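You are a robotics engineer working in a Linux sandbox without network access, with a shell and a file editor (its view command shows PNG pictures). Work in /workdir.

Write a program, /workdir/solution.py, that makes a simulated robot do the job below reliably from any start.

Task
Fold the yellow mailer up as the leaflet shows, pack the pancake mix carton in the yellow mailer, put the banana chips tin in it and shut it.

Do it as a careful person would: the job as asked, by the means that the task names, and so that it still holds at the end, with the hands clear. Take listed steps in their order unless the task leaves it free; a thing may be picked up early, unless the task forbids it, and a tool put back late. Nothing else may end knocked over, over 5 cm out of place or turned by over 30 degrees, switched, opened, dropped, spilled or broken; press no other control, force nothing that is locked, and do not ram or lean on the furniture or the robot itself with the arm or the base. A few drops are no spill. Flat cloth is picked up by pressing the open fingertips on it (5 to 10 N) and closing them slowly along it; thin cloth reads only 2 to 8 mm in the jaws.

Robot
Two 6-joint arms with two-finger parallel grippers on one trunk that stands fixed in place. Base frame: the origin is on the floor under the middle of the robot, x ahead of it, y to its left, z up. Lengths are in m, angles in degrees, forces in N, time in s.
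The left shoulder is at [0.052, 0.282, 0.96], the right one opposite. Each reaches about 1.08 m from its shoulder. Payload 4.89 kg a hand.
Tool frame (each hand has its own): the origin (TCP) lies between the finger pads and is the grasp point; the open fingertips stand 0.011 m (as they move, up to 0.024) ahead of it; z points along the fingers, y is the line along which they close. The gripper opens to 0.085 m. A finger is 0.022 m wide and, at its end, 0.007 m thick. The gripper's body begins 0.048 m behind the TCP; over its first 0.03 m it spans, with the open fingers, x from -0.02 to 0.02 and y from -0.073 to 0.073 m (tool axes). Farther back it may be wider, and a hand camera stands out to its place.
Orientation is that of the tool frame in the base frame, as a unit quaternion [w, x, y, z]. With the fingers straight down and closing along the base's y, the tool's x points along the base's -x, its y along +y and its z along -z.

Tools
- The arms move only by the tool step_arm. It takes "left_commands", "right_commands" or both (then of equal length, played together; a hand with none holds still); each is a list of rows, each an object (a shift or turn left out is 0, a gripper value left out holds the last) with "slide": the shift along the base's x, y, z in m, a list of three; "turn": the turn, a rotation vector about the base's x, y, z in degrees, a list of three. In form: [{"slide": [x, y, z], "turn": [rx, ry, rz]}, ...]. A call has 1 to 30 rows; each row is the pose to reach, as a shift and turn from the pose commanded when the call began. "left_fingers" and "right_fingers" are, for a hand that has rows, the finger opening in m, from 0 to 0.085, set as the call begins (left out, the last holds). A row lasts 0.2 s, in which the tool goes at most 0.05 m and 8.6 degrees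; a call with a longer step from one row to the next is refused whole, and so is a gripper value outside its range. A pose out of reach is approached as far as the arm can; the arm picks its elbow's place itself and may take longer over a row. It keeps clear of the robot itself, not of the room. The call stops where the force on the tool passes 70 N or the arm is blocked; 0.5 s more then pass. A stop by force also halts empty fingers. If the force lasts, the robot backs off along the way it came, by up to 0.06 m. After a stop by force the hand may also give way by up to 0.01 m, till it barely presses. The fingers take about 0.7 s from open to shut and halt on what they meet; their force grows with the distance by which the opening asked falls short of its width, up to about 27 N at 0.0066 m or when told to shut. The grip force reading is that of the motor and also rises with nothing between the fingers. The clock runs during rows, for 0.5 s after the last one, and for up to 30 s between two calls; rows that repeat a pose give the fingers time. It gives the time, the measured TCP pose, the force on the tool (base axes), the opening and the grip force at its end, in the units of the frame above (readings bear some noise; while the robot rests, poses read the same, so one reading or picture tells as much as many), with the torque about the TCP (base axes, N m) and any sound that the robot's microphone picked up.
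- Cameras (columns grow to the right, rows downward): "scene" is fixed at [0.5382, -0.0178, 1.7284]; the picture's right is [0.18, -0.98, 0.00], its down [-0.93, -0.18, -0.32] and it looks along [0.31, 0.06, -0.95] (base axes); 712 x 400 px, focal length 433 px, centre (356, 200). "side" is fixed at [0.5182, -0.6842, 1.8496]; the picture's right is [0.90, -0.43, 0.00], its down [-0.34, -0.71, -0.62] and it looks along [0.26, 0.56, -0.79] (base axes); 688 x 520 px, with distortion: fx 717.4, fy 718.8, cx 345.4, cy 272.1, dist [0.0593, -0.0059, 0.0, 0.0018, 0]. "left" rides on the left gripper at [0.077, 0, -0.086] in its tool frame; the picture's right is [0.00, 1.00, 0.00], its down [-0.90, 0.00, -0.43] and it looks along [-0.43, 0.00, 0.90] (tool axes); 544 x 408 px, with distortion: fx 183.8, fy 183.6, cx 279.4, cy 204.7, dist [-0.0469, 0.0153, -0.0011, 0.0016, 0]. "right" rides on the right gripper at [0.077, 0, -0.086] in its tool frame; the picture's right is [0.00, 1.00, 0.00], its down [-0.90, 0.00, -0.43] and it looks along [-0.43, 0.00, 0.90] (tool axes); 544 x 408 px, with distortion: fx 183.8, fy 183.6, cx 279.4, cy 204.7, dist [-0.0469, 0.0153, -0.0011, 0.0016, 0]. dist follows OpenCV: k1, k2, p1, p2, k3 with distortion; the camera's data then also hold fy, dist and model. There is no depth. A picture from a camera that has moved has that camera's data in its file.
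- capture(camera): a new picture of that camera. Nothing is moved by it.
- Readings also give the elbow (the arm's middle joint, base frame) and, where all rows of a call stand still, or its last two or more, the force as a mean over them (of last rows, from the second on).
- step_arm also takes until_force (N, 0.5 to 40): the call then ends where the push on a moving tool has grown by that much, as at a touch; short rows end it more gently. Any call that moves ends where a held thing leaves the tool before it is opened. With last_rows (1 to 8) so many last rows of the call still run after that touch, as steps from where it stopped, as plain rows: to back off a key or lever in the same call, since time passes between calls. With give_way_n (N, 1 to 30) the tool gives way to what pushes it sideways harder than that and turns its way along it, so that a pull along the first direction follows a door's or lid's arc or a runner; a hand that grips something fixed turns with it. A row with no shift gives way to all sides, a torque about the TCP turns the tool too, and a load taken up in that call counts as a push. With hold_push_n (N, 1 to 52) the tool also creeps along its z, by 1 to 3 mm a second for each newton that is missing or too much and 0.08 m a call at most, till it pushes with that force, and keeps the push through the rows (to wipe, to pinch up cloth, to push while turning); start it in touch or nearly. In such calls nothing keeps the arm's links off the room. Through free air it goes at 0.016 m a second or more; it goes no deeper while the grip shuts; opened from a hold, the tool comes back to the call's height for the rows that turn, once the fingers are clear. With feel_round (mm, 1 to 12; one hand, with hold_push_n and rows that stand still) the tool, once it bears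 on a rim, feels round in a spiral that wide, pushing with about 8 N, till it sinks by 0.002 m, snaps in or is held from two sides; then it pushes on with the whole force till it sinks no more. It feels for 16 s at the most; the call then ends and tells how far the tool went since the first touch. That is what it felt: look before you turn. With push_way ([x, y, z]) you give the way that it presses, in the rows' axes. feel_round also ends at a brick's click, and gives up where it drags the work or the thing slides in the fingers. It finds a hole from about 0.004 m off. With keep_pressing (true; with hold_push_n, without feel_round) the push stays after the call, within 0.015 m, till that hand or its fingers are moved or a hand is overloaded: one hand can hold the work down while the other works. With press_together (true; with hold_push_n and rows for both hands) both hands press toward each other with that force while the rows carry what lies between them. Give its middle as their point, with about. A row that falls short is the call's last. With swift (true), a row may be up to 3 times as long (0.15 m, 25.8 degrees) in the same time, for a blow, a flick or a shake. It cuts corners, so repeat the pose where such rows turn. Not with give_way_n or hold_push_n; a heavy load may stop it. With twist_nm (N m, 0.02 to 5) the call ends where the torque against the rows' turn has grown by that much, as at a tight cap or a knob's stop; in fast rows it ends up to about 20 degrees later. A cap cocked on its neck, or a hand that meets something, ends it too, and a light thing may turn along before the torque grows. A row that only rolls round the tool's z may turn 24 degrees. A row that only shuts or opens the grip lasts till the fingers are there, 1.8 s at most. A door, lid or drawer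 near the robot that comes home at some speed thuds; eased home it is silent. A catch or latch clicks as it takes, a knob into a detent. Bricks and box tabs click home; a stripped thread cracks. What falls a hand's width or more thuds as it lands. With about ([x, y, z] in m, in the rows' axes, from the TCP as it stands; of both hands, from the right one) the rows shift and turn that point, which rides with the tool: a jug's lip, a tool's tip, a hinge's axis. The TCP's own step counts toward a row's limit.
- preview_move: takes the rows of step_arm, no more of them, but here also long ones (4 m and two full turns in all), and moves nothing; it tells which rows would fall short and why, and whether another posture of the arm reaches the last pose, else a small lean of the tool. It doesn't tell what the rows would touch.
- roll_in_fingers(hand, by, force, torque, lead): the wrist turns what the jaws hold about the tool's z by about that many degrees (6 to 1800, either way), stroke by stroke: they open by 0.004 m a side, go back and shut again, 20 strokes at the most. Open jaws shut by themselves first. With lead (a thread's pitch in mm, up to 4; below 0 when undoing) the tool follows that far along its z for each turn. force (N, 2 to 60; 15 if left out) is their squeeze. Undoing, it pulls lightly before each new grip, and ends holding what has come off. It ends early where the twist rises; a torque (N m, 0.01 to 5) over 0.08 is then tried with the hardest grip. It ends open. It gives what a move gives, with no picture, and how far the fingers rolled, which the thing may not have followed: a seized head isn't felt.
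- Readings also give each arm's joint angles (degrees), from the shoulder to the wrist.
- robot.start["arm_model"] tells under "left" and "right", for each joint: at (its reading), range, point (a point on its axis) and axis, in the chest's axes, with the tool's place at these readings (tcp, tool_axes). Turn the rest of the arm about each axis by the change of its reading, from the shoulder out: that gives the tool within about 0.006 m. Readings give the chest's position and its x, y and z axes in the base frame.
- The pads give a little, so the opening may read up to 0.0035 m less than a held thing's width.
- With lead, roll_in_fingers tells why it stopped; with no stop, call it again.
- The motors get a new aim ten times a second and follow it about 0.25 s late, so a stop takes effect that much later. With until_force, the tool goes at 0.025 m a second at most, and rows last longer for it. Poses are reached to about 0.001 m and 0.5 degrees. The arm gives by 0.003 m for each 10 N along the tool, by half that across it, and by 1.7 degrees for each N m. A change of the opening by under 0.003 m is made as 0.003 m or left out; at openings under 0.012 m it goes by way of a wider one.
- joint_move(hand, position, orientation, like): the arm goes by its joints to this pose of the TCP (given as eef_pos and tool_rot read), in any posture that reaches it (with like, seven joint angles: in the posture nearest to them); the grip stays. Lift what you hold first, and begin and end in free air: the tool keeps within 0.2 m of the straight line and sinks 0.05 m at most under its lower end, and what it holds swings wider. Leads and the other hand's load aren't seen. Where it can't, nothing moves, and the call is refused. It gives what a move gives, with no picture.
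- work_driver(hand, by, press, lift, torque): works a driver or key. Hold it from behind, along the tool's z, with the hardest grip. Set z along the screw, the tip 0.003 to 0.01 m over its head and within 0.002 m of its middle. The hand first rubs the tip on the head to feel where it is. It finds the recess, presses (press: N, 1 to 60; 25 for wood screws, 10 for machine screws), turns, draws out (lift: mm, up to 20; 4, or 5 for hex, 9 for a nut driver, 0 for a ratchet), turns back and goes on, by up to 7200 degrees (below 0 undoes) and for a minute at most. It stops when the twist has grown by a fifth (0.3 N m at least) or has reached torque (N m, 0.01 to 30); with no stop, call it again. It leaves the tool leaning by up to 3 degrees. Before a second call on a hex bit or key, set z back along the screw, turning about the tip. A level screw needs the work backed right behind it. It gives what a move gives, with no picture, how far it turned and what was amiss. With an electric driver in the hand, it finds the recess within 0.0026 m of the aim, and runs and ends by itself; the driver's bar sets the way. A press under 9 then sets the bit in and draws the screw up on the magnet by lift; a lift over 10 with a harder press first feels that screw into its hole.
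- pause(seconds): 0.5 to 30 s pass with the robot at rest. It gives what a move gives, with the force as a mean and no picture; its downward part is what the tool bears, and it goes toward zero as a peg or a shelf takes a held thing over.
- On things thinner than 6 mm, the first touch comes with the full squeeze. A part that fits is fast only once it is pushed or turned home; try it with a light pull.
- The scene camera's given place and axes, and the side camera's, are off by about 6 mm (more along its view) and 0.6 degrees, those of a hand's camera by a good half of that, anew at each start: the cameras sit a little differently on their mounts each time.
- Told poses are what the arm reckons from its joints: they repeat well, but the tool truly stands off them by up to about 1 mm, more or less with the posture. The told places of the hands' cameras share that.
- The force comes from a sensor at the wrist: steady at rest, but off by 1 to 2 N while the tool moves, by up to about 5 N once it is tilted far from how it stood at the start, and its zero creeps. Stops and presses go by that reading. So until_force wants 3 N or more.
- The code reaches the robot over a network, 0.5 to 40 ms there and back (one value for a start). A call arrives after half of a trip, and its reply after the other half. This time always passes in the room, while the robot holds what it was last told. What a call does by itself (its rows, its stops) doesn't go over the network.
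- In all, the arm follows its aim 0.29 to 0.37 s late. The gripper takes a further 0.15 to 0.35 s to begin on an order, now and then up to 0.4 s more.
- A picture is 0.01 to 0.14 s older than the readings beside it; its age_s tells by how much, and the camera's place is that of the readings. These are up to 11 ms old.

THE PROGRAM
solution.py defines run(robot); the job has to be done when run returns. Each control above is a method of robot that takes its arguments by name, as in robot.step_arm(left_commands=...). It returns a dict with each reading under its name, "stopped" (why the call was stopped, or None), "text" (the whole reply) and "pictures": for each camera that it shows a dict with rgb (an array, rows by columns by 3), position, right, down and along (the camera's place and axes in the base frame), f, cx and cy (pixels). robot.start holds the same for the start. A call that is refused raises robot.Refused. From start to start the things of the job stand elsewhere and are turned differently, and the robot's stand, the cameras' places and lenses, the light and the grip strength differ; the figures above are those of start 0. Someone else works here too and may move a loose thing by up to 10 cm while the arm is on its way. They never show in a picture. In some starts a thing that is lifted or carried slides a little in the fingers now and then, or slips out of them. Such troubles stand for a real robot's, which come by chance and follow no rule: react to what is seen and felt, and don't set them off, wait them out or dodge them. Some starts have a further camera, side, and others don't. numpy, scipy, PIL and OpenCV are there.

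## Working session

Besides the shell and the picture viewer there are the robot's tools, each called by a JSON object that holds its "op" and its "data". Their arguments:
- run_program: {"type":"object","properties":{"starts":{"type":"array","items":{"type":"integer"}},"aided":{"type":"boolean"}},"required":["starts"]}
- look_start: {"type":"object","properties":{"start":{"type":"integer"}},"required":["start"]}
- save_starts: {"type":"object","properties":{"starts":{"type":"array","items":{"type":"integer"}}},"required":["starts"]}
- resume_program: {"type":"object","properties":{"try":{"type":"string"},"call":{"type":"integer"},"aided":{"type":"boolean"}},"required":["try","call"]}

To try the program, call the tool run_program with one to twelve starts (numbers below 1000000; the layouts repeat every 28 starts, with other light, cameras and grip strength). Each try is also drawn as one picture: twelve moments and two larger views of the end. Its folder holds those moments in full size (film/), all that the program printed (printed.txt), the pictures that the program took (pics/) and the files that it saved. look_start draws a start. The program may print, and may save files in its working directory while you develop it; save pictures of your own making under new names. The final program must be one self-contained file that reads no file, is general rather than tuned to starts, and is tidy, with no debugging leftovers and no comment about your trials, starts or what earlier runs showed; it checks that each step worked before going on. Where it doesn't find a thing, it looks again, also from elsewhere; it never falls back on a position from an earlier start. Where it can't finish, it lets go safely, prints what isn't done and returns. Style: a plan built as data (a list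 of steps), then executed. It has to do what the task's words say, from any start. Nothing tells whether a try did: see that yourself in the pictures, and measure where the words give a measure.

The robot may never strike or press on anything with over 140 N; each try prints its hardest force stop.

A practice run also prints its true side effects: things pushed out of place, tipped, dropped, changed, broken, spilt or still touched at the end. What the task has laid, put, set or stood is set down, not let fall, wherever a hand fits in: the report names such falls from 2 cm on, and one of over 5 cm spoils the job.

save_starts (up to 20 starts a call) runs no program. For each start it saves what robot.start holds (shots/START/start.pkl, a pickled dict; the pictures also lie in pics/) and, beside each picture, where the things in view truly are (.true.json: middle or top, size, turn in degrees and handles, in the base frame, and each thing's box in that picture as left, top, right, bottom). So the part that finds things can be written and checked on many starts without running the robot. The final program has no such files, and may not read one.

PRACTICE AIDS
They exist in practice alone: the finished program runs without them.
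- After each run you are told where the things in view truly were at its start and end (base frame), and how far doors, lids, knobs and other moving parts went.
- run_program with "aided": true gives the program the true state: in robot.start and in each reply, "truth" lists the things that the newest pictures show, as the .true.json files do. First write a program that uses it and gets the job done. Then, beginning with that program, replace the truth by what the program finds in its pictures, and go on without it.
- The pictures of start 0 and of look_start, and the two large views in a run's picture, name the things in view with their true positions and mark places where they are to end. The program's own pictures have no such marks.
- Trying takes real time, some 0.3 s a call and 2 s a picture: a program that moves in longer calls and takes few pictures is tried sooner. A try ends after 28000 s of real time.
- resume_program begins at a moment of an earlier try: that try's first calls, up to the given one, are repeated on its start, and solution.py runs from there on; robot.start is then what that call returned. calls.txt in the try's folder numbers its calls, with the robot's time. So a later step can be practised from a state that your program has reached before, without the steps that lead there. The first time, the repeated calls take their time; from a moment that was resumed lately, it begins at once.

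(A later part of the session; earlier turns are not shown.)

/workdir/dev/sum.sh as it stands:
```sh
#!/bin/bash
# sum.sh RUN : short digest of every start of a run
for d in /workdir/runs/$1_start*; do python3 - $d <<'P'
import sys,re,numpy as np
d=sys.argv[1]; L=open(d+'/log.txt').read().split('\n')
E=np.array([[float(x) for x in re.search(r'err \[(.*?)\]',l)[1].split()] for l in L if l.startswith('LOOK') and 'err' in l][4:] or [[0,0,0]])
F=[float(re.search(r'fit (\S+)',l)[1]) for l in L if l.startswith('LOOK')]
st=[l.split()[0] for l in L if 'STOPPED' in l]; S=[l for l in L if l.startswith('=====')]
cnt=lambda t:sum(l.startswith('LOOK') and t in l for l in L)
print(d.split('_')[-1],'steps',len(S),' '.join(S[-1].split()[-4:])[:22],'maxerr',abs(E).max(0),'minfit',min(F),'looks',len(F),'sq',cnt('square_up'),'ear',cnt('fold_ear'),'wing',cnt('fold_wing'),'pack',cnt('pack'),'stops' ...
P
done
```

{"op": "run_program", "data": {"starts": [44,45,46,47,48,49,50,51], "aided": true}}

```text
start 44: the program ran to its end; ended at 488 s after 421 calls; force stops 0; side effects: none; picture: runs/025_start44/film.png
truly, at the start (base frame, m): yellow mailer middle [0.752, 0.116, 0.741], turned -71.0 degrees; pancake mix carton middle [0.853, 0.455, 0.75], turned 173.0 degrees; yellow mailer inside top [0.755, 0.117, 0.743], turned -71.0 degrees; banana chips tin middle [0.847, -0.143, 0.749], turned -85.0 degrees; yellow mailer left inner wall middle [0.691, 0.295, 0.741], turned to 0.0 degrees (shut 90.0, open 0.0); yellow mailer left wall top middle [0.702, 0.263, 0.741], turned to 0.0 degrees (shut 90.0, open 0.0); yellow mailer left front ear middle [0.637, 0.192, 0.741], turned to -0.0 degrees (shut 90.0, open 0.0); yellow mailer left outer wall middle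 [0.713, 0.23, 0.741], turned to -0.0 degrees (shut 90.0, open 0.0); yellow mailer right front ear middle [0.707, -0.014, 0.741], turned to -0.0 degrees (shut 90.0, open 0.0); yellow mailer left back ear middle [0.797, 0.246, 0.741], turned to 0.0 degrees (shut 90.0, open 0.0); yellow mailer front wall middle [0.671, 0.089, 0.741], turned to 0.0 degrees (shut 90.0, open 0.0); yellow mailer right inner wall middle [0.812, -0.063, 0.741], turned to 0.0 degrees (shut 90.0, open 0.0); yellow mailer right wall top middle [0.801, -0.031, 0.741], turned to 0.0 degrees (shut 90.0, open 0.0); yellow mailer right outer wall middle [0.79, 0.002, 0.741], turned to -0.0 degrees (shut 90.0, open 0.0)
truly, at the end (base frame, m): yellow mailer right wall top middle [0.718, 0.035, 0.804], turned to 93.0 degrees (shut 90.0, open 0.0); yellow mailer right outer wall middle [0.718, 0.031, 0.773], turned to 89.6 degrees (shut 90.0, open 0.0); yellow mailer right inner wall middle [0.718, 0.038, 0.773], turned to 86.4 degrees (shut 90.0, open 0.0); yellow mailer right lid wing middle [0.719, 0.045, 0.779], turned to 95.6 degrees (shut 90.0, open 0.0); yellow mailer left wall top middle [0.72, 0.205, 0.805], turned to 90.2 degrees (shut 90.0, open 0.0); yellow mailer left outer wall middle [0.72, 0.208, 0.773], turned to 89.6 degrees (shut 90.0, open 0.0); yellow mailer left lid wing middle [0.721, 0.194, 0.779], turned to 96.0 degrees (shut 90.0, open 0.0); yellow mailer left inner wall middle [0.72, 0.201, 0.774], turned to 89.2 degrees (shut 90.0, open 0.0); yellow mailer lid middle [0.719, 0.12, 0.802], turned to 91.5 degrees (shut 90.0, open 0.0); yellow mailer front wall middle [0.664, 0.12, 0.773], turned to 89.4 degrees (shut 90.0, open 0.0); yellow mailer back wall middle [0.772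, 0.119, 0.773], turned to 91.0 degrees (shut 90.0, open 0.0)
truly, parts that move: yellow mailer left inner wall turns from 90 (shut) to 0 (open) degrees: 0 at the start, 0 to 105.9 on the way, 89.2 at the end; yellow mailer left wall top turns from 90 (shut) to 0 (open) degrees: 0 at the start, 0 to 99.6 on the way, 90.2 at the end; yellow mailer left front ear turns from 90 (shut) to 0 (open) degrees: -0 at the start, -66 to 149.7 on the way, 89.5 at the end; yellow mailer left outer wall turns from 90 (shut) to 0 (open) degrees: -0 at the start, -0 to 90.4 on the way, 89.6 at the end; yellow mailer right front ear turns from 90 (shut) to 0 (open) degrees: -0 at the start, -66 to 148.3 on the way, 89.8 at the end; yellow mailer left back ear turns from 90 (shut) to 0 (open) degrees: 0 at the start, -49.5 to 150.4 on the way, 89.5 at the end; yellow mailer front wall turns from 90 (shut) to 0 (open) degrees: 0 at the start, -3.1 to 157.4 on the way, 89.4 at the end; yellow mailer right inner wall turns from 90 (shut) to 0 (open) degrees: 0 at the start, 0 to 105.1 on the way, 86.4 at the end
The mailer is folded, packed and shut.

start 45: the program ran to its end; ended at 510 s after 459 calls; force stops 0; side effects: none; picture: runs/025_start45/film.png
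truly, at the start (base frame, m): yellow mailer middle [0.769, 0.008, 0.741], turned -112.0 degrees; pancake mix carton middle [0.885, 0.394, 0.75], turned -6.0 degrees; yellow mailer inside top [0.772, 0.006, 0.743], turned -112.0 degrees; banana chips tin middle [0.888, -0.346, 0.749], turned -112.0 degrees; yellow mailer left front ear middle [0.732, 0.14, 0.741], turned to -0.0 degrees (shut 90.0, open 0.0); yellow mailer front wall middle [0.69, 0.04, 0.741], turned to 0.0 degrees (shut 90.0, open 0.0); yellow mailer left outer wall middle [0.814, 0.119, 0.741], turned to -0.0 degrees (shut 90.0, open 0.0); yellow mailer left wall top middle [0.827, 0.151, 0.741], turned to 0.0 degrees (shut 90.0, open 0.0); yellow mailer right front ear middle [0.65, -0.061, 0.741], turned to -0.0 degrees (shut 90.0, open 0.0); yellow mailer left inner wall middle [0.84, 0.183, 0.741], turned to 0.0 degrees (shut 90.0, open 0.0)
truly, at the end (base frame, m): yellow mailer middle [0.72, 0.036, 0.742], turned -91.0 degrees; yellow mailer right wall top middle [0.718, -0.049, 0.804], turned to 94.9 degrees (shut 90.0, open 0.0); yellow mailer right outer wall middle [0.718, -0.052, 0.773], turned to 89.6 degrees (shut 90.0, open 0.0); yellow mailer right inner wall middle [0.718, -0.046, 0.773], turned to 85.4 degrees (shut 90.0, open 0.0); yellow mailer right lid wing middle [0.72, -0.038, 0.779], turned to 97.2 degrees (shut 90.0, open 0.0); yellow mailer left wall top middle [0.722, 0.122, 0.805], turned to 90.0 degrees (shut 90.0, open 0.0); yellow mailer left outer wall middle [0.722, 0.125, 0.773], turned to 89.6 degrees (shut 90.0, open 0.0); yellow mailer left lid wing middle [0.723, 0.112, 0.779], turned to 94.2 degrees (shut 90.0, open 0.0); yellow mailer left inner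 wall middle [0.722, 0.118, 0.774], turned to 89.4 degrees (shut 90.0, open 0.0); yellow mailer lid middle [0.721, 0.036, 0.802], turned to 91.5 degrees (shut 90.0, open 0.0); yellow mailer front wall middle [0.666, 0.038, 0.773], turned to 89.3 degrees (shut 90.0, open 0.0); yellow mailer tuck flap middle [0.669, 0.038, 0.772], turned to 88.1 degrees (shut 90.0, open 0.0); yellow mailer back wall middle [0.773, 0.035, 0.773], turned to 91.0 degrees (shut 90.0, open 0.0)
truly, parts that move: yellow mailer left front ear turns from 90 (shut) to 0 (open) degrees: -0 at the start, -71 to 150.9 on the way, 89.5 at the end; yellow mailer front wall turns from 90 (shut) to 0 (open) degrees: 0 at the start, -2.9 to 158.9 on the way, 89.3 at the end; yellow mailer left outer wall turns from 90 (shut) to 0 (open) degrees: -0 at the start, -0 to 90.4 on the way, 89.6 at the end; yellow mailer left wall top turns from 90 (shut) to 0 (open) degrees: 0 at the start, 0 to 99.5 on the way, 90 at the end; yellow mailer right front ear turns from 90 (shut) to 0 (open) degrees: -0 at the start, -71 to 149.8 on the way, 89.5 at the end; yellow mailer left inner wall turns from 90 (shut) to 0 (open) degrees: 0 at the start, 0 to 102.8 on the way, 89.4 at the end; yellow mailer right back ear turns from 90 (shut) to 0 (open) degrees: 0 at the start, -50.9 to 149.7 on the way, 89.5 at the end; yellow mailer right outer wall turns from 90 (shut) to 0 (open) degrees: -0 at the start, -0 to 90.4 on the way, 89.6 at the end
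The mailer is folded, packed and shut.

start 46: the program ran to its end; ended at 514 s after 419 calls; force stops 0; side effects: none; picture: runs/025_start46/film.png
truly, at the start (base frame, m): yellow mailer middle [0.728, 0.077, 0.741], turned -123.0 degrees; pancake mix carton middle [0.812, 0.444, 0.75], turned 135.0 degrees; yellow mailer inside top [0.731, 0.075, 0.743], turned -123.0 degrees; banana chips tin middle [0.792, -0.204, 0.749], turned -103.0 degrees; yellow mailer right inner wall middle [0.625, -0.082, 0.741], turned to 0.0 degrees (shut 90.0, open 0.0); yellow mailer right wall top middle [0.644, -0.053, 0.741], turned to 0.0 degrees (shut 90.0, open 0.0); yellow mailer right outer wall middle [0.662, -0.024, 0.741], turned to -0.0 degrees (shut 90.0, open 0.0); yellow mailer right back ear middle [0.739, -0.06, 0.741], turned to 0.0 degrees (shut 90.0, open 0.0); yellow mailer right front ear middle [0.598, 0.031, 0.741], turned to -0.0 degrees (shut 90.0, open 0.0); yellow mailer front wall middle [0.656, 0.123, 0.741], turned to 0.0 degrees (shut 90.0, open 0.0); yellow mailer right lid wing middle [0.816, -0.099, 0.741], turned to 0.0 degrees (shut 90.0, open 0.0); yellow mailer left front ear middle [0.716, 0.214, 0.741], turned to -0.0 degrees (shut 90.0, open 0.0); yellow mailer back wall middle [0.8, 0.031, 0.741], turned to -0.0 degrees (shut 90.0, open 0.0); yellow mailer left outer wall middle [0.793, 0.178, 0.741], turned to -0.0 degrees (shut 90.0, open 0.0); yellow mailer lid middle [0.87, -0.015, 0.741], turned to -0.0 degrees (shut 90.0, open 0.0); yellow mailer left wall top middle [0.811, 0.207, 0.741], turned to 0.0 degrees (shut 90.0, open 0.0)
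truly, at the end (base frame, m): yellow mailer right wall top middle [0.672, -0.023, 0.804], turned to 92.9 degrees (shut 90.0, open 0.0); yellow mailer right outer wall middle [0.672, -0.027, 0.773], turned to 89.6 degrees (shut 90.0, open 0.0); yellow mailer right inner wall middle [0.672, -0.02, 0.773], turned to 86.5 degrees (shut 90.0, open 0.0); yellow mailer right lid wing middle [0.673, -0.013, 0.779], turned to 94.5 degrees (shut 90.0, open 0.0); yellow mailer left wall top middle [0.669, 0.147, 0.804], turned to 93.5 degrees (shut 90.0, open 0.0); yellow mailer left outer wall middle [0.669, 0.15, 0.773], turned to 89.6 degrees (shut 90.0, open 0.0); yellow mailer left lid wing middle [0.671, 0.136, 0.779], turned to 97.0 degrees (shut 90.0, open 0.0); yellow mailer left inner wall middle [0.669, 0.143, 0.773], turned to 85.9 degrees (shut 90.0, open 0.0); yellow mailer lid middle [0.671, 0.062, 0.802], turned to 91.3 degrees (shut 90.0, open 0.0); yellow mailer front wall middle [0.616, 0.061, 0.773], turned to 89.2 degrees (shut 90.0, open 0.0); yellow mailer back wall middle [0.724, 0.063, 0.773], turned to 91.1 degrees (shut 90.0, open 0.0)
truly, parts that move: yellow mailer right inner wall turns from 90 (shut) to 0 (open) degrees: 0 at the start, 0 to 105.2 on the way, 86.5 at the end; yellow mailer right wall top turns from 90 (shut) to 0 (open) degrees: 0 at the start, -0.1 to 97.7 on the way, 92.9 at the end; yellow mailer right outer wall turns from 90 (shut) to 0 (open) degrees: -0 at the start, -0 to 90.4 on the way, 89.6 at the end; yellow mailer right back ear turns from 90 (shut) to 0 (open) degrees: 0 at the start, -51.9 to 149.7 on the way, 89.5 at the end; yellow mailer right front ear turns from 90 (shut) to 0 (open) degrees: -0 at the start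, -68.3 to 150.3 on the way, 89.6 at the end; yellow mailer front wall turns from 90 (shut) to 0 (open) degrees: 0 at the start, -3 to 158 on the way, 89.2 at the end; yellow mailer right lid wing turns from 90 (shut) to 0 (open) degrees: 0 at the start, 0 to 159.6 on the way, 94.5 at the end; yellow mailer left front ear turns from 90 (shut) to 0 (open) degrees: -0 at the start, -68.3 to 153.1 on the way, 89.5 at the end
The mailer is folded, packed and shut.

start 47: the program ran to its end; ended at 512 s after 440 calls; force stops 0; side effects: none; picture: runs/025_start47/film.png
truly, at the start (base frame, m): yellow mailer middle [0.755, 0.082, 0.741], turned -73.0 degrees; pancake mix carton middle [0.809, 0.356, 0.75], turned -29.0 degrees; yellow mailer inside top [0.758, 0.084, 0.743], turned -73.0 degrees; banana chips tin middle [0.789, -0.276, 0.749], turned -113.0 degrees; yellow mailer left inner wall middle [0.698, 0.263, 0.741], turned to 0.0 degrees (shut 90.0, open 0.0); yellow mailer left wall top middle [0.708, 0.23, 0.741], turned to 0.0 degrees (shut 90.0, open 0.0); yellow mailer left outer wall middle [0.719, 0.197, 0.741], turned to -0.0 degrees (shut 90.0, open 0.0); yellow mailer left back ear middle [0.802, 0.211, 0.741], turned to 0.0 degrees (shut 90.0, open 0.0); yellow mailer left front ear middle [0.642, 0.161, 0.741], turned to -0.0 degrees (shut 90.0, open 0.0); yellow mailer left lid wing middle [0.887, 0.229, 0.741], turned to 0.0 degrees (shut 90.0, open 0.0); yellow mailer back wall middle [0.836, 0.108, 0.741], turned to -0.0 degrees (shut 90.0, open 0.0); yellow mailer front wall middle [0.673, 0.057, 0.741], turned to 0.0 degrees (shut 90.0, open 0.0)
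truly, at the end (base frame, m): yellow mailer middle [0.669, 0.039, 0.741], turned -91.0 degrees; yellow mailer right wall top middle [0.668, -0.046, 0.804], turned to 93.4 degrees (shut 90.0, open 0.0); yellow mailer right outer wall middle [0.667, -0.049, 0.773], turned to 89.6 degrees (shut 90.0, open 0.0); yellow mailer right lid wing middle [0.669, -0.035, 0.779], turned to 96.3 degrees (shut 90.0, open 0.0); yellow mailer left wall top middle [0.671, 0.124, 0.805], turned to 88.2 degrees (shut 90.0, open 0.0); yellow mailer left outer wall middle [0.671, 0.128, 0.773], turned to 89.6 degrees (shut 90.0, open 0.0); yellow mailer left lid wing middle [0.672, 0.114, 0.779], turned to 95.2 degrees (shut 90.0, open 0.0); yellow mailer left inner wall middle [0.671, 0.12, 0.774], turned to 91.1 degrees (shut 90.0, open 0.0); yellow mailer lid middle [0.67, 0.039, 0.802], turned to 91.5 degrees (shut 90.0, open 0.0); yellow mailer front wall middle [0.615, 0.04, 0.773], turned to 89.3 degrees (shut 90.0, open 0.0); yellow mailer back wall middle [0.723, 0.038, 0.773], turned to 91.0 degrees (shut 90.0, open 0.0)
truly, parts that move: yellow mailer left inner wall turns from 90 (shut) to 0 (open) degrees: 0 at the start, 0 to 104.7 on the way, 91.1 at the end; yellow mailer left wall top turns from 90 (shut) to 0 (open) degrees: 0 at the start, 0 to 99.5 on the way, 88.2 at the end; yellow mailer left outer wall turns from 90 (shut) to 0 (open) degrees: -0 at the start, -0 to 90.4 on the way, 89.6 at the end; yellow mailer left back ear turns from 90 (shut) to 0 (open) degrees: 0 at the start, -52.3 to 147.1 on the way, 89.5 at the end; yellow mailer left front ear turns from 90 (shut) to 0 (open) degrees: -0 at the start, -69.3 to 151 on the way, 89.5 at the end; yellow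 mailer left lid wing turns from 90 (shut) to 0 (open) degrees: 0 at the start, 0 to 160.7 on the way, 95.2 at the end; yellow mailer back wall turns from 90 (shut) to 0 (open) degrees: -0 at the start, -0.3 to 153.1 on the way, 91 at the end; yellow mailer front wall turns from 90 (shut) to 0 (open) degrees: 0 at the start, -3 to 158.3 on the way, 89.3 at the end
The mailer is folded, packed and shut.

start 48: the program ran to its end; ended at 498 s after 403 calls; force stops 0; side effects: none; picture: runs/025_start48/film.png
truly, at the start (base frame, m): yellow mailer middle [0.753, -0.071, 0.741], turned -88.0 degrees; pancake mix carton middle [0.81, 0.355, 0.75], turned 113.0 degrees; yellow mailer inside top [0.757, -0.071, 0.743], turned -88.0 degrees; banana chips tin middle [0.873, -0.283, 0.749], turned -109.0 degrees; yellow mailer left inner wall middle [0.747, 0.118, 0.741], turned to 0.0 degrees (shut 90.0, open 0.0); yellow mailer left wall top middle [0.748, 0.084, 0.741], turned to 0.0 degrees (shut 90.0, open 0.0); yellow mailer left outer wall middle [0.749, 0.049, 0.741], turned to -0.0 degrees (shut 90.0, open 0.0); yellow mailer left front ear middle [0.666, 0.035, 0.741], turned to -0.0 degrees (shut 90.0, open 0.0); yellow mailer right inner wall middle [0.759, -0.26, 0.741], turned to 0.0 degrees (shut 90.0, open 0.0); yellow mailer right wall top middle [0.758, -0.226, 0.741], turned to 0.0 degrees (shut 90.0, open 0.0); yellow mailer right front ear middle [0.672, -0.182, 0.741], turned to -0.0 degrees (shut 90.0, open 0.0); yellow mailer right outer wall middle [0.757, -0.191, 0.741], turned to -0.0 degrees (shut 90.0, open 0.0); yellow mailer left back ear middle [0.834, 0.041, 0.741], turned to 0.0 degrees (shut 90.0, open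 0.0); yellow mailer right back ear middle [0.841, -0.177, 0.741], turned to 0.0 degrees (shut 90.0, open 0.0); yellow mailer front wall middle [0.668, -0.074, 0.741], turned to -0.0 degrees (shut 90.0, open 0.0); yellow mailer left lid wing middle [0.919, 0.035, 0.741], turned to 0.0 degrees (shut 90.0, open 0.0)
truly, at the end (base frame, m): yellow mailer middle [0.716, 0.04, 0.741], turned -90.0 degrees; yellow mailer right wall top middle [0.716, -0.045, 0.804], turned to 92.0 degrees (shut 90.0, open 0.0); yellow mailer right outer wall middle [0.716, -0.049, 0.773], turned to 89.6 degrees (shut 90.0, open 0.0); yellow mailer right inner wall middle [0.716, -0.042, 0.773], turned to 87.3 degrees (shut 90.0, open 0.0); yellow mailer right lid wing middle [0.717, -0.035, 0.779], turned to 95.8 degrees (shut 90.0, open 0.0); yellow mailer left wall top middle [0.717, 0.125, 0.805], turned to 89.4 degrees (shut 90.0, open 0.0); yellow mailer left outer wall middle [0.717, 0.128, 0.773], turned to 89.6 degrees (shut 90.0, open 0.0); yellow mailer left lid wing middle [0.718, 0.114, 0.779], turned to 96.8 degrees (shut 90.0, open 0.0); yellow mailer left inner wall middle [0.717, 0.121, 0.774], turned to 90.0 degrees (shut 90.0, open 0.0); yellow mailer lid middle [0.717, 0.04, 0.802], turned to 91.5 degrees (shut 90.0, open 0.0); yellow mailer front wall middle [0.662, 0.04, 0.773], turned to 89.5 degrees (shut 90.0, open 0.0); yellow mailer back wall middle [0.77, 0.04, 0.773], turned to 90.9 degrees (shut 90.0, open 0.0)
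truly, parts that move: yellow mailer left inner wall turns from 90 (shut) to 0 (open) degrees: 0 at the start, 0 to 103.1 on the way, 90 at the end; yellow mailer left wall top turns from 90 (shut) to 0 (open) degrees: 0 at the start, 0 to 99.5 on the way, 89.4 at the end; yellow mailer left outer wall turns from 90 (shut) to 0 (open) degrees: -0 at the start, -0 to 90.4 on the way, 89.6 at the end; yellow mailer left front ear turns from 90 (shut) to 0 (open) degrees: -0 at the start, -69.4 to 150 on the way, 89.5 at the end; yellow mailer right inner wall turns from 90 (shut) to 0 (open) degrees: 0 at the start, 0 to 108 on the way, 87.3 at the end; yellow mailer right wall top turns from 90 (shut) to 0 (open) degrees: 0 at the start, -0.1 to 93.2 on the way, 92 at the end; yellow mailer right front ear turns from 90 (shut) to 0 (open) degrees: -0 at the start, -69.4 to 150.1 on the way, 89.5 at the end; yellow mailer right outer wall turns from 90 (shut) to 0 (open) degrees: -0 at the start, -0 to 90.4 on the way, 89.6 at the end
The mailer is folded, packed and shut.

start 49: the program ran to its end; ended at 503 s after 420 calls; force stops 0; side effects: none; picture: runs/025_start49/film.png
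truly, at the start (base frame, m): yellow mailer middle [0.769, 0.044, 0.741], turned -100.0 degrees; pancake mix carton middle [0.814, 0.344, 0.75], turned -87.0 degrees; yellow mailer inside top [0.773, 0.043, 0.743], turned -100.0 degrees; banana chips tin middle [0.783, -0.281, 0.749], turned -62.0 degrees; yellow mailer left front ear middle [0.705, 0.165, 0.741], turned to -0.0 degrees (shut 90.0, open 0.0); yellow mailer front wall middle [0.685, 0.058, 0.741], turned to 0.0 degrees (shut 90.0, open 0.0); yellow mailer left outer wall middle [0.789, 0.162, 0.741], turned to -0.0 degrees (shut 90.0, open 0.0); yellow mailer left wall top middle [0.795, 0.196, 0.741], turned to 0.0 degrees (shut 90.0, open 0.0); yellow mailer left inner wall middle [0.801, 0.23, 0.741], turned to 0.0 degrees (shut 90.0, open 0.0); yellow mailer right front ear middle [0.668, -0.049, 0.741], turned to -0.0 degrees (shut 90.0, open 0.0)
truly, at the end (base frame, m): yellow mailer right wall top middle [0.666, -0.047, 0.804], turned to 93.5 degrees (shut 90.0, open 0.0); yellow mailer right outer wall middle [0.666, -0.05, 0.773], turned to 89.6 degrees (shut 90.0, open 0.0); yellow mailer right inner wall middle [0.666, -0.043, 0.773], turned to 85.8 degrees (shut 90.0, open 0.0); yellow mailer right lid wing middle [0.667, -0.036, 0.779], turned to 95.7 degrees (shut 90.0, open 0.0); yellow mailer left wall top middle [0.667, 0.124, 0.805], turned to 89.1 degrees (shut 90.0, open 0.0); yellow mailer left outer wall middle [0.667, 0.127, 0.773], turned to 89.6 degrees (shut 90.0, open 0.0); yellow mailer left lid wing middle [0.668, 0.113, 0.779], turned to 96.4 degrees (shut 90.0, open 0.0); yellow mailer left inner wall middle [0.667, 0.12, 0.774], turned to 90.3 degrees (shut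 90.0, open 0.0); yellow mailer lid middle [0.667, 0.039, 0.802], turned to 91.5 degrees (shut 90.0, open 0.0); yellow mailer front wall middle [0.612, 0.039, 0.773], turned to 89.4 degrees (shut 90.0, open 0.0); yellow mailer back wall middle [0.72, 0.038, 0.773], turned to 91.0 degrees (shut 90.0, open 0.0)
truly, parts that move: yellow mailer left front ear turns from 90 (shut) to 0 (open) degrees: -0 at the start, -68.8 to 150.7 on the way, 89.5 at the end; yellow mailer front wall turns from 90 (shut) to 0 (open) degrees: 0 at the start, -3 to 158.2 on the way, 89.4 at the end; yellow mailer left outer wall turns from 90 (shut) to 0 (open) degrees: -0 at the start, -0 to 90.4 on the way, 89.6 at the end; yellow mailer left wall top turns from 90 (shut) to 0 (open) degrees: 0 at the start, 0 to 99.5 on the way, 89.1 at the end; yellow mailer left inner wall turns from 90 (shut) to 0 (open) degrees: 0 at the start, 0 to 109.9 on the way, 90.3 at the end; yellow mailer right front ear turns from 90 (shut) to 0 (open) degrees: -0 at the start, -68.8 to 152.1 on the way, 89.5 at the end; yellow mailer right back ear turns from 90 (shut) to 0 (open) degrees: 0 at the start, -51.2 to 151.4 on the way, 89.5 at the end; yellow mailer right outer wall turns from 90 (shut) to 0 (open) degrees: -0 at the start, -0 to 90.4 on the way, 89.6 at the end
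The mailer is folded, packed and shut.

start 50: the program ran to its end; ended at 509 s after 420 calls; force stops 0; side effects: none; picture: runs/025_start50/film.png
truly, at the start (base frame, m): yellow mailer middle [0.788, 0.041, 0.741], turned -128.0 degrees; pancake mix carton middle [0.865, 0.375, 0.75], turned 52.0 degrees; yellow mailer inside top [0.791, 0.038, 0.743], turned -128.0 degrees; banana chips tin middle [0.874, -0.233, 0.749], turned -78.0 degrees; yellow mailer right inner wall middle [0.672, -0.108, 0.741], turned to 0.0 degrees (shut 90.0, open 0.0); yellow mailer right wall top middle [0.693, -0.081, 0.741], turned to 0.0 degrees (shut 90.0, open 0.0); yellow mailer right outer wall middle [0.714, -0.054, 0.741], turned to -0.0 degrees (shut 90.0, open 0.0); yellow mailer right back ear middle [0.788, -0.097, 0.741], turned to 0.0 degrees (shut 90.0, open 0.0); yellow mailer right front ear middle [0.655, 0.007, 0.741], turned to -0.0 degrees (shut 90.0, open 0.0); yellow mailer right lid wing middle [0.86, -0.142, 0.741], turned to 0.0 degrees (shut 90.0, open 0.0); yellow mailer left front ear middle [0.788, 0.178, 0.741], turned to -0.0 degrees (shut 90.0, open 0.0); yellow mailer front wall middle [0.721, 0.093, 0.741], turned to 0.0 degrees (shut 90.0, open 0.0); yellow mailer back wall middle [0.856, -0.012, 0.741], turned to -0.0 degrees (shut 90.0, open 0.0); yellow mailer lid middle [0.922, -0.063, 0.741], turned to -0.0 degrees (shut 90.0, open 0.0); yellow mailer left outer wall middle [0.862, 0.136, 0.741], turned to -0.0 degrees (shut 90.0, open 0.0); yellow mailer left wall top middle [0.883, 0.163, 0.741], turned to 0.0 degrees (shut 90.0, open 0.0)
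truly, at the end (base frame, m): yellow mailer right wall top middle [0.72, -0.046, 0.804], turned to 90.6 degrees (shut 90.0, open 0.0); yellow mailer right outer wall middle [0.72, -0.049, 0.773], turned to 89.6 degrees (shut 90.0, open 0.0); yellow mailer right inner wall middle [0.72, -0.042, 0.773], turned to 88.8 degrees (shut 90.0, open 0.0); yellow mailer right lid wing middle [0.722, -0.035, 0.779], turned to 95.8 degrees (shut 90.0, open 0.0); yellow mailer left wall top middle [0.722, 0.125, 0.805], turned to 89.0 degrees (shut 90.0, open 0.0); yellow mailer left outer wall middle [0.722, 0.128, 0.773], turned to 89.6 degrees (shut 90.0, open 0.0); yellow mailer left lid wing middle [0.723, 0.115, 0.779], turned to 94.8 degrees (shut 90.0, open 0.0); yellow mailer left inner wall middle [0.722, 0.121, 0.774], turned to 90.4 degrees (shut 90.0, open 0.0); yellow mailer lid middle [0.722, 0.04, 0.802], turned to 91.5 degrees (shut 90.0, open 0.0); yellow mailer front wall middle [0.667, 0.04, 0.773], turned to 89.4 degrees (shut 90.0, open 0.0); yellow mailer back wall middle [0.775, 0.039, 0.773], turned to 91.0 degrees (shut 90.0, open 0.0)
truly, parts that move: yellow mailer right inner wall turns from 90 (shut) to 0 (open) degrees: 0 at the start, 0 to 104.2 on the way, 88.8 at the end; yellow mailer right wall top turns from 90 (shut) to 0 (open) degrees: 0 at the start, -0.1 to 91.8 on the way, 90.6 at the end; yellow mailer right outer wall turns from 90 (shut) to 0 (open) degrees: -0 at the start, -0 to 90.4 on the way, 89.6 at the end; yellow mailer right back ear turns from 90 (shut) to 0 (open) degrees: 0 at the start, -52.4 to 149.7 on the way, 89.5 at the end; yellow mailer right front ear turns from 90 (shut) to 0 (open) degrees: -0 at the start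, -68.2 to 150.7 on the way, 89.5 at the end; yellow mailer right lid wing turns from 90 (shut) to 0 (open) degrees: 0 at the start, 0 to 161.7 on the way, 95.8 at the end; yellow mailer left front ear turns from 90 (shut) to 0 (open) degrees: -0 at the start, -68.2 to 152.7 on the way, 89.5 at the end; yellow mailer front wall turns from 90 (shut) to 0 (open) degrees: 0 at the start, -3 to 158 on the way, 89.4 at the end
The mailer is folded, packed and shut.

start 51: the program ran to its end; ended at 495 s after 423 calls; force stops 0; side effects: none; picture: runs/025_start51/film.png
truly, at the start (base frame, m): yellow mailer middle [0.748, 0.026, 0.741], turned -97.0 degrees; pancake mix carton middle [0.797, 0.432, 0.75], turned -96.0 degrees; yellow mailer inside top [0.752, 0.025, 0.743], turned -97.0 degrees; banana chips tin middle [0.832, -0.208, 0.749], turned -81.0 degrees; yellow mailer right inner wall middle [0.724, -0.162, 0.741], turned to 0.0 degrees (shut 90.0, open 0.0); yellow mailer right wall top middle [0.728, -0.128, 0.741], turned to 0.0 degrees (shut 90.0, open 0.0); cutlery drawer middle [0.33, 0.888, 0.738], slid to 0.0 (shut 0.0, open 0.34); yellow mailer right outer wall middle [0.733, -0.093, 0.741], turned to -0.0 degrees (shut 90.0, open 0.0); yellow mailer right front ear middle [0.651, -0.071, 0.741], turned to -0.0 degrees (shut 90.0, open 0.0); yellow mailer right back ear middle [0.817, -0.093, 0.741], turned to 0.0 degrees (shut 90.0, open 0.0); yellow mailer right lid wing middle [0.903, -0.095, 0.741], turned to 0.0 degrees (shut 90.0, open 0.0)
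truly, at the end (base frame, m): yellow mailer right wall top middle [0.669, -0.027, 0.804], turned to 92.1 degrees (shut 90.0, open 0.0); yellow mailer right outer wall middle [0.669, -0.03, 0.773], turned to 89.6 degrees (shut 90.0, open 0.0); yellow mailer right inner wall middle [0.669, -0.023, 0.773], turned to 87.2 degrees (shut 90.0, open 0.0); yellow mailer right lid wing middle [0.671, -0.017, 0.779], turned to 94.7 degrees (shut 90.0, open 0.0); yellow mailer left wall top middle [0.675, 0.143, 0.804], turned to 93.1 degrees (shut 90.0, open 0.0); yellow mailer left outer wall middle [0.675, 0.147, 0.773], turned to 89.6 degrees (shut 90.0, open 0.0); yellow mailer left lid wing middle [0.676, 0.133, 0.779], turned to 96.0 degrees (shut 90.0, open 0.0); yellow mailer left inner wall middle [0.675, 0.14, 0.773], turned to 86.2 degrees (shut 90.0, open 0.0); yellow mailer lid middle [0.673, 0.058, 0.802], turned to 91.4 degrees (shut 90.0, open 0.0); yellow mailer front wall middle [0.618, 0.06, 0.773], turned to 89.3 degrees (shut 90.0, open 0.0); yellow mailer back wall middle [0.726, 0.056, 0.773], turned to 91.0 degrees (shut 90.0, open 0.0)
truly, parts that move: yellow mailer right inner wall turns from 90 (shut) to 0 (open) degrees: 0 at the start, 0 to 109.9 on the way, 87.2 at the end; yellow mailer right wall top turns from 90 (shut) to 0 (open) degrees: 0 at the start, -0.1 to 93.3 on the way, 92.1 at the end; cutlery drawer slides from 0 (shut) to 340 (open) mm: 0 at the start, 0 to 0 on the way, 0 at the end; yellow mailer right outer wall turns from 90 (shut) to 0 (open) degrees: -0 at the start, -0 to 90.4 on the way, 89.6 at the end; yellow mailer right front ear turns from 90 (shut) to 0 (open) degrees: -0 at the start, -69.2 to 149 on the way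, 89.8 at the end; yellow mailer right back ear turns from 90 (shut) to 0 (open) degrees: 0 at the start, -47.3 to 148.2 on the way, 89.5 at the end; yellow mailer right lid wing turns from 90 (shut) to 0 (open) degrees: 0 at the start, 0 to 160.1 on the way, 94.7 at the end; yellow mailer left outer wall turns from 90 (shut) to 0 (open) degrees: -0 at the start, -0 to 90.4 on the way, 89.6 at the end
The mailer is folded, packed and shut.
```

```bash
cd /workdir/dev; ./sum.sh 025
```

```text
start44 steps 24 edge 652.0 lane 121.69 maxerr [1.7 2.7 1.1] minfit 0.64 looks 47 sq 7 ear 4 wing 6 pack 4 stops ['roll_side_wall:33']
start45 steps 24 edge 651.0 lane 20.0 maxerr [3.7 1.6 1.2] minfit 0.57 looks 50 sq 7 ear 4 wing 6 pack 7 stops ['roll_side_wall:33', 'roll_side_wall:33', 'pack:3']
start46 steps 24 edge 600.0 lane 61.251 maxerr [1.8 2.2 2. ] minfit 0.46 looks 47 sq 7 ear 4 wing 6 pack 4 stops ['roll_side_wall:33', 'shut_lid:29']
start47 steps 24 edge 600.0 lane 20.0 maxerr [2.8 2.3 1. ] minfit 0.65 looks 48 sq 7 ear 4 wing 6 pack 5 stops ['roll_side_wall:33']
start48 steps 24 edge 650.0 lane 20.0 maxerr [2.  2.3 0.6] minfit 0.5 looks 44 sq 4 ear 4 wing 6 pack 4 stops ['roll_side_wall:33', 'pack:3']
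start49 steps 24 edge 601.0 lane 20.0 maxerr [3.  1.9 0.6] minfit 0.64 looks 47 sq 7 ear 4 wing 6 pack 4 stops ['roll_side_wall:33', 'roll_side_wall:33']
start50 steps 24 edge 650.0 lane 31.514 maxerr [3.3 2.  0.6] minfit 0.52 looks 47 sq 7 ear 4 wing 6 pack 4 stops []
start51 steps 24 edge 602.0 lane 56.389 maxerr [2.2 2.2 0.9] minfit 0.52 looks 47 sq 7 ear 4 wing 6 pack 4 stops ['fold_back_wall:28', 'roll_side_wall:33', 'roll_side_wall:33']
```

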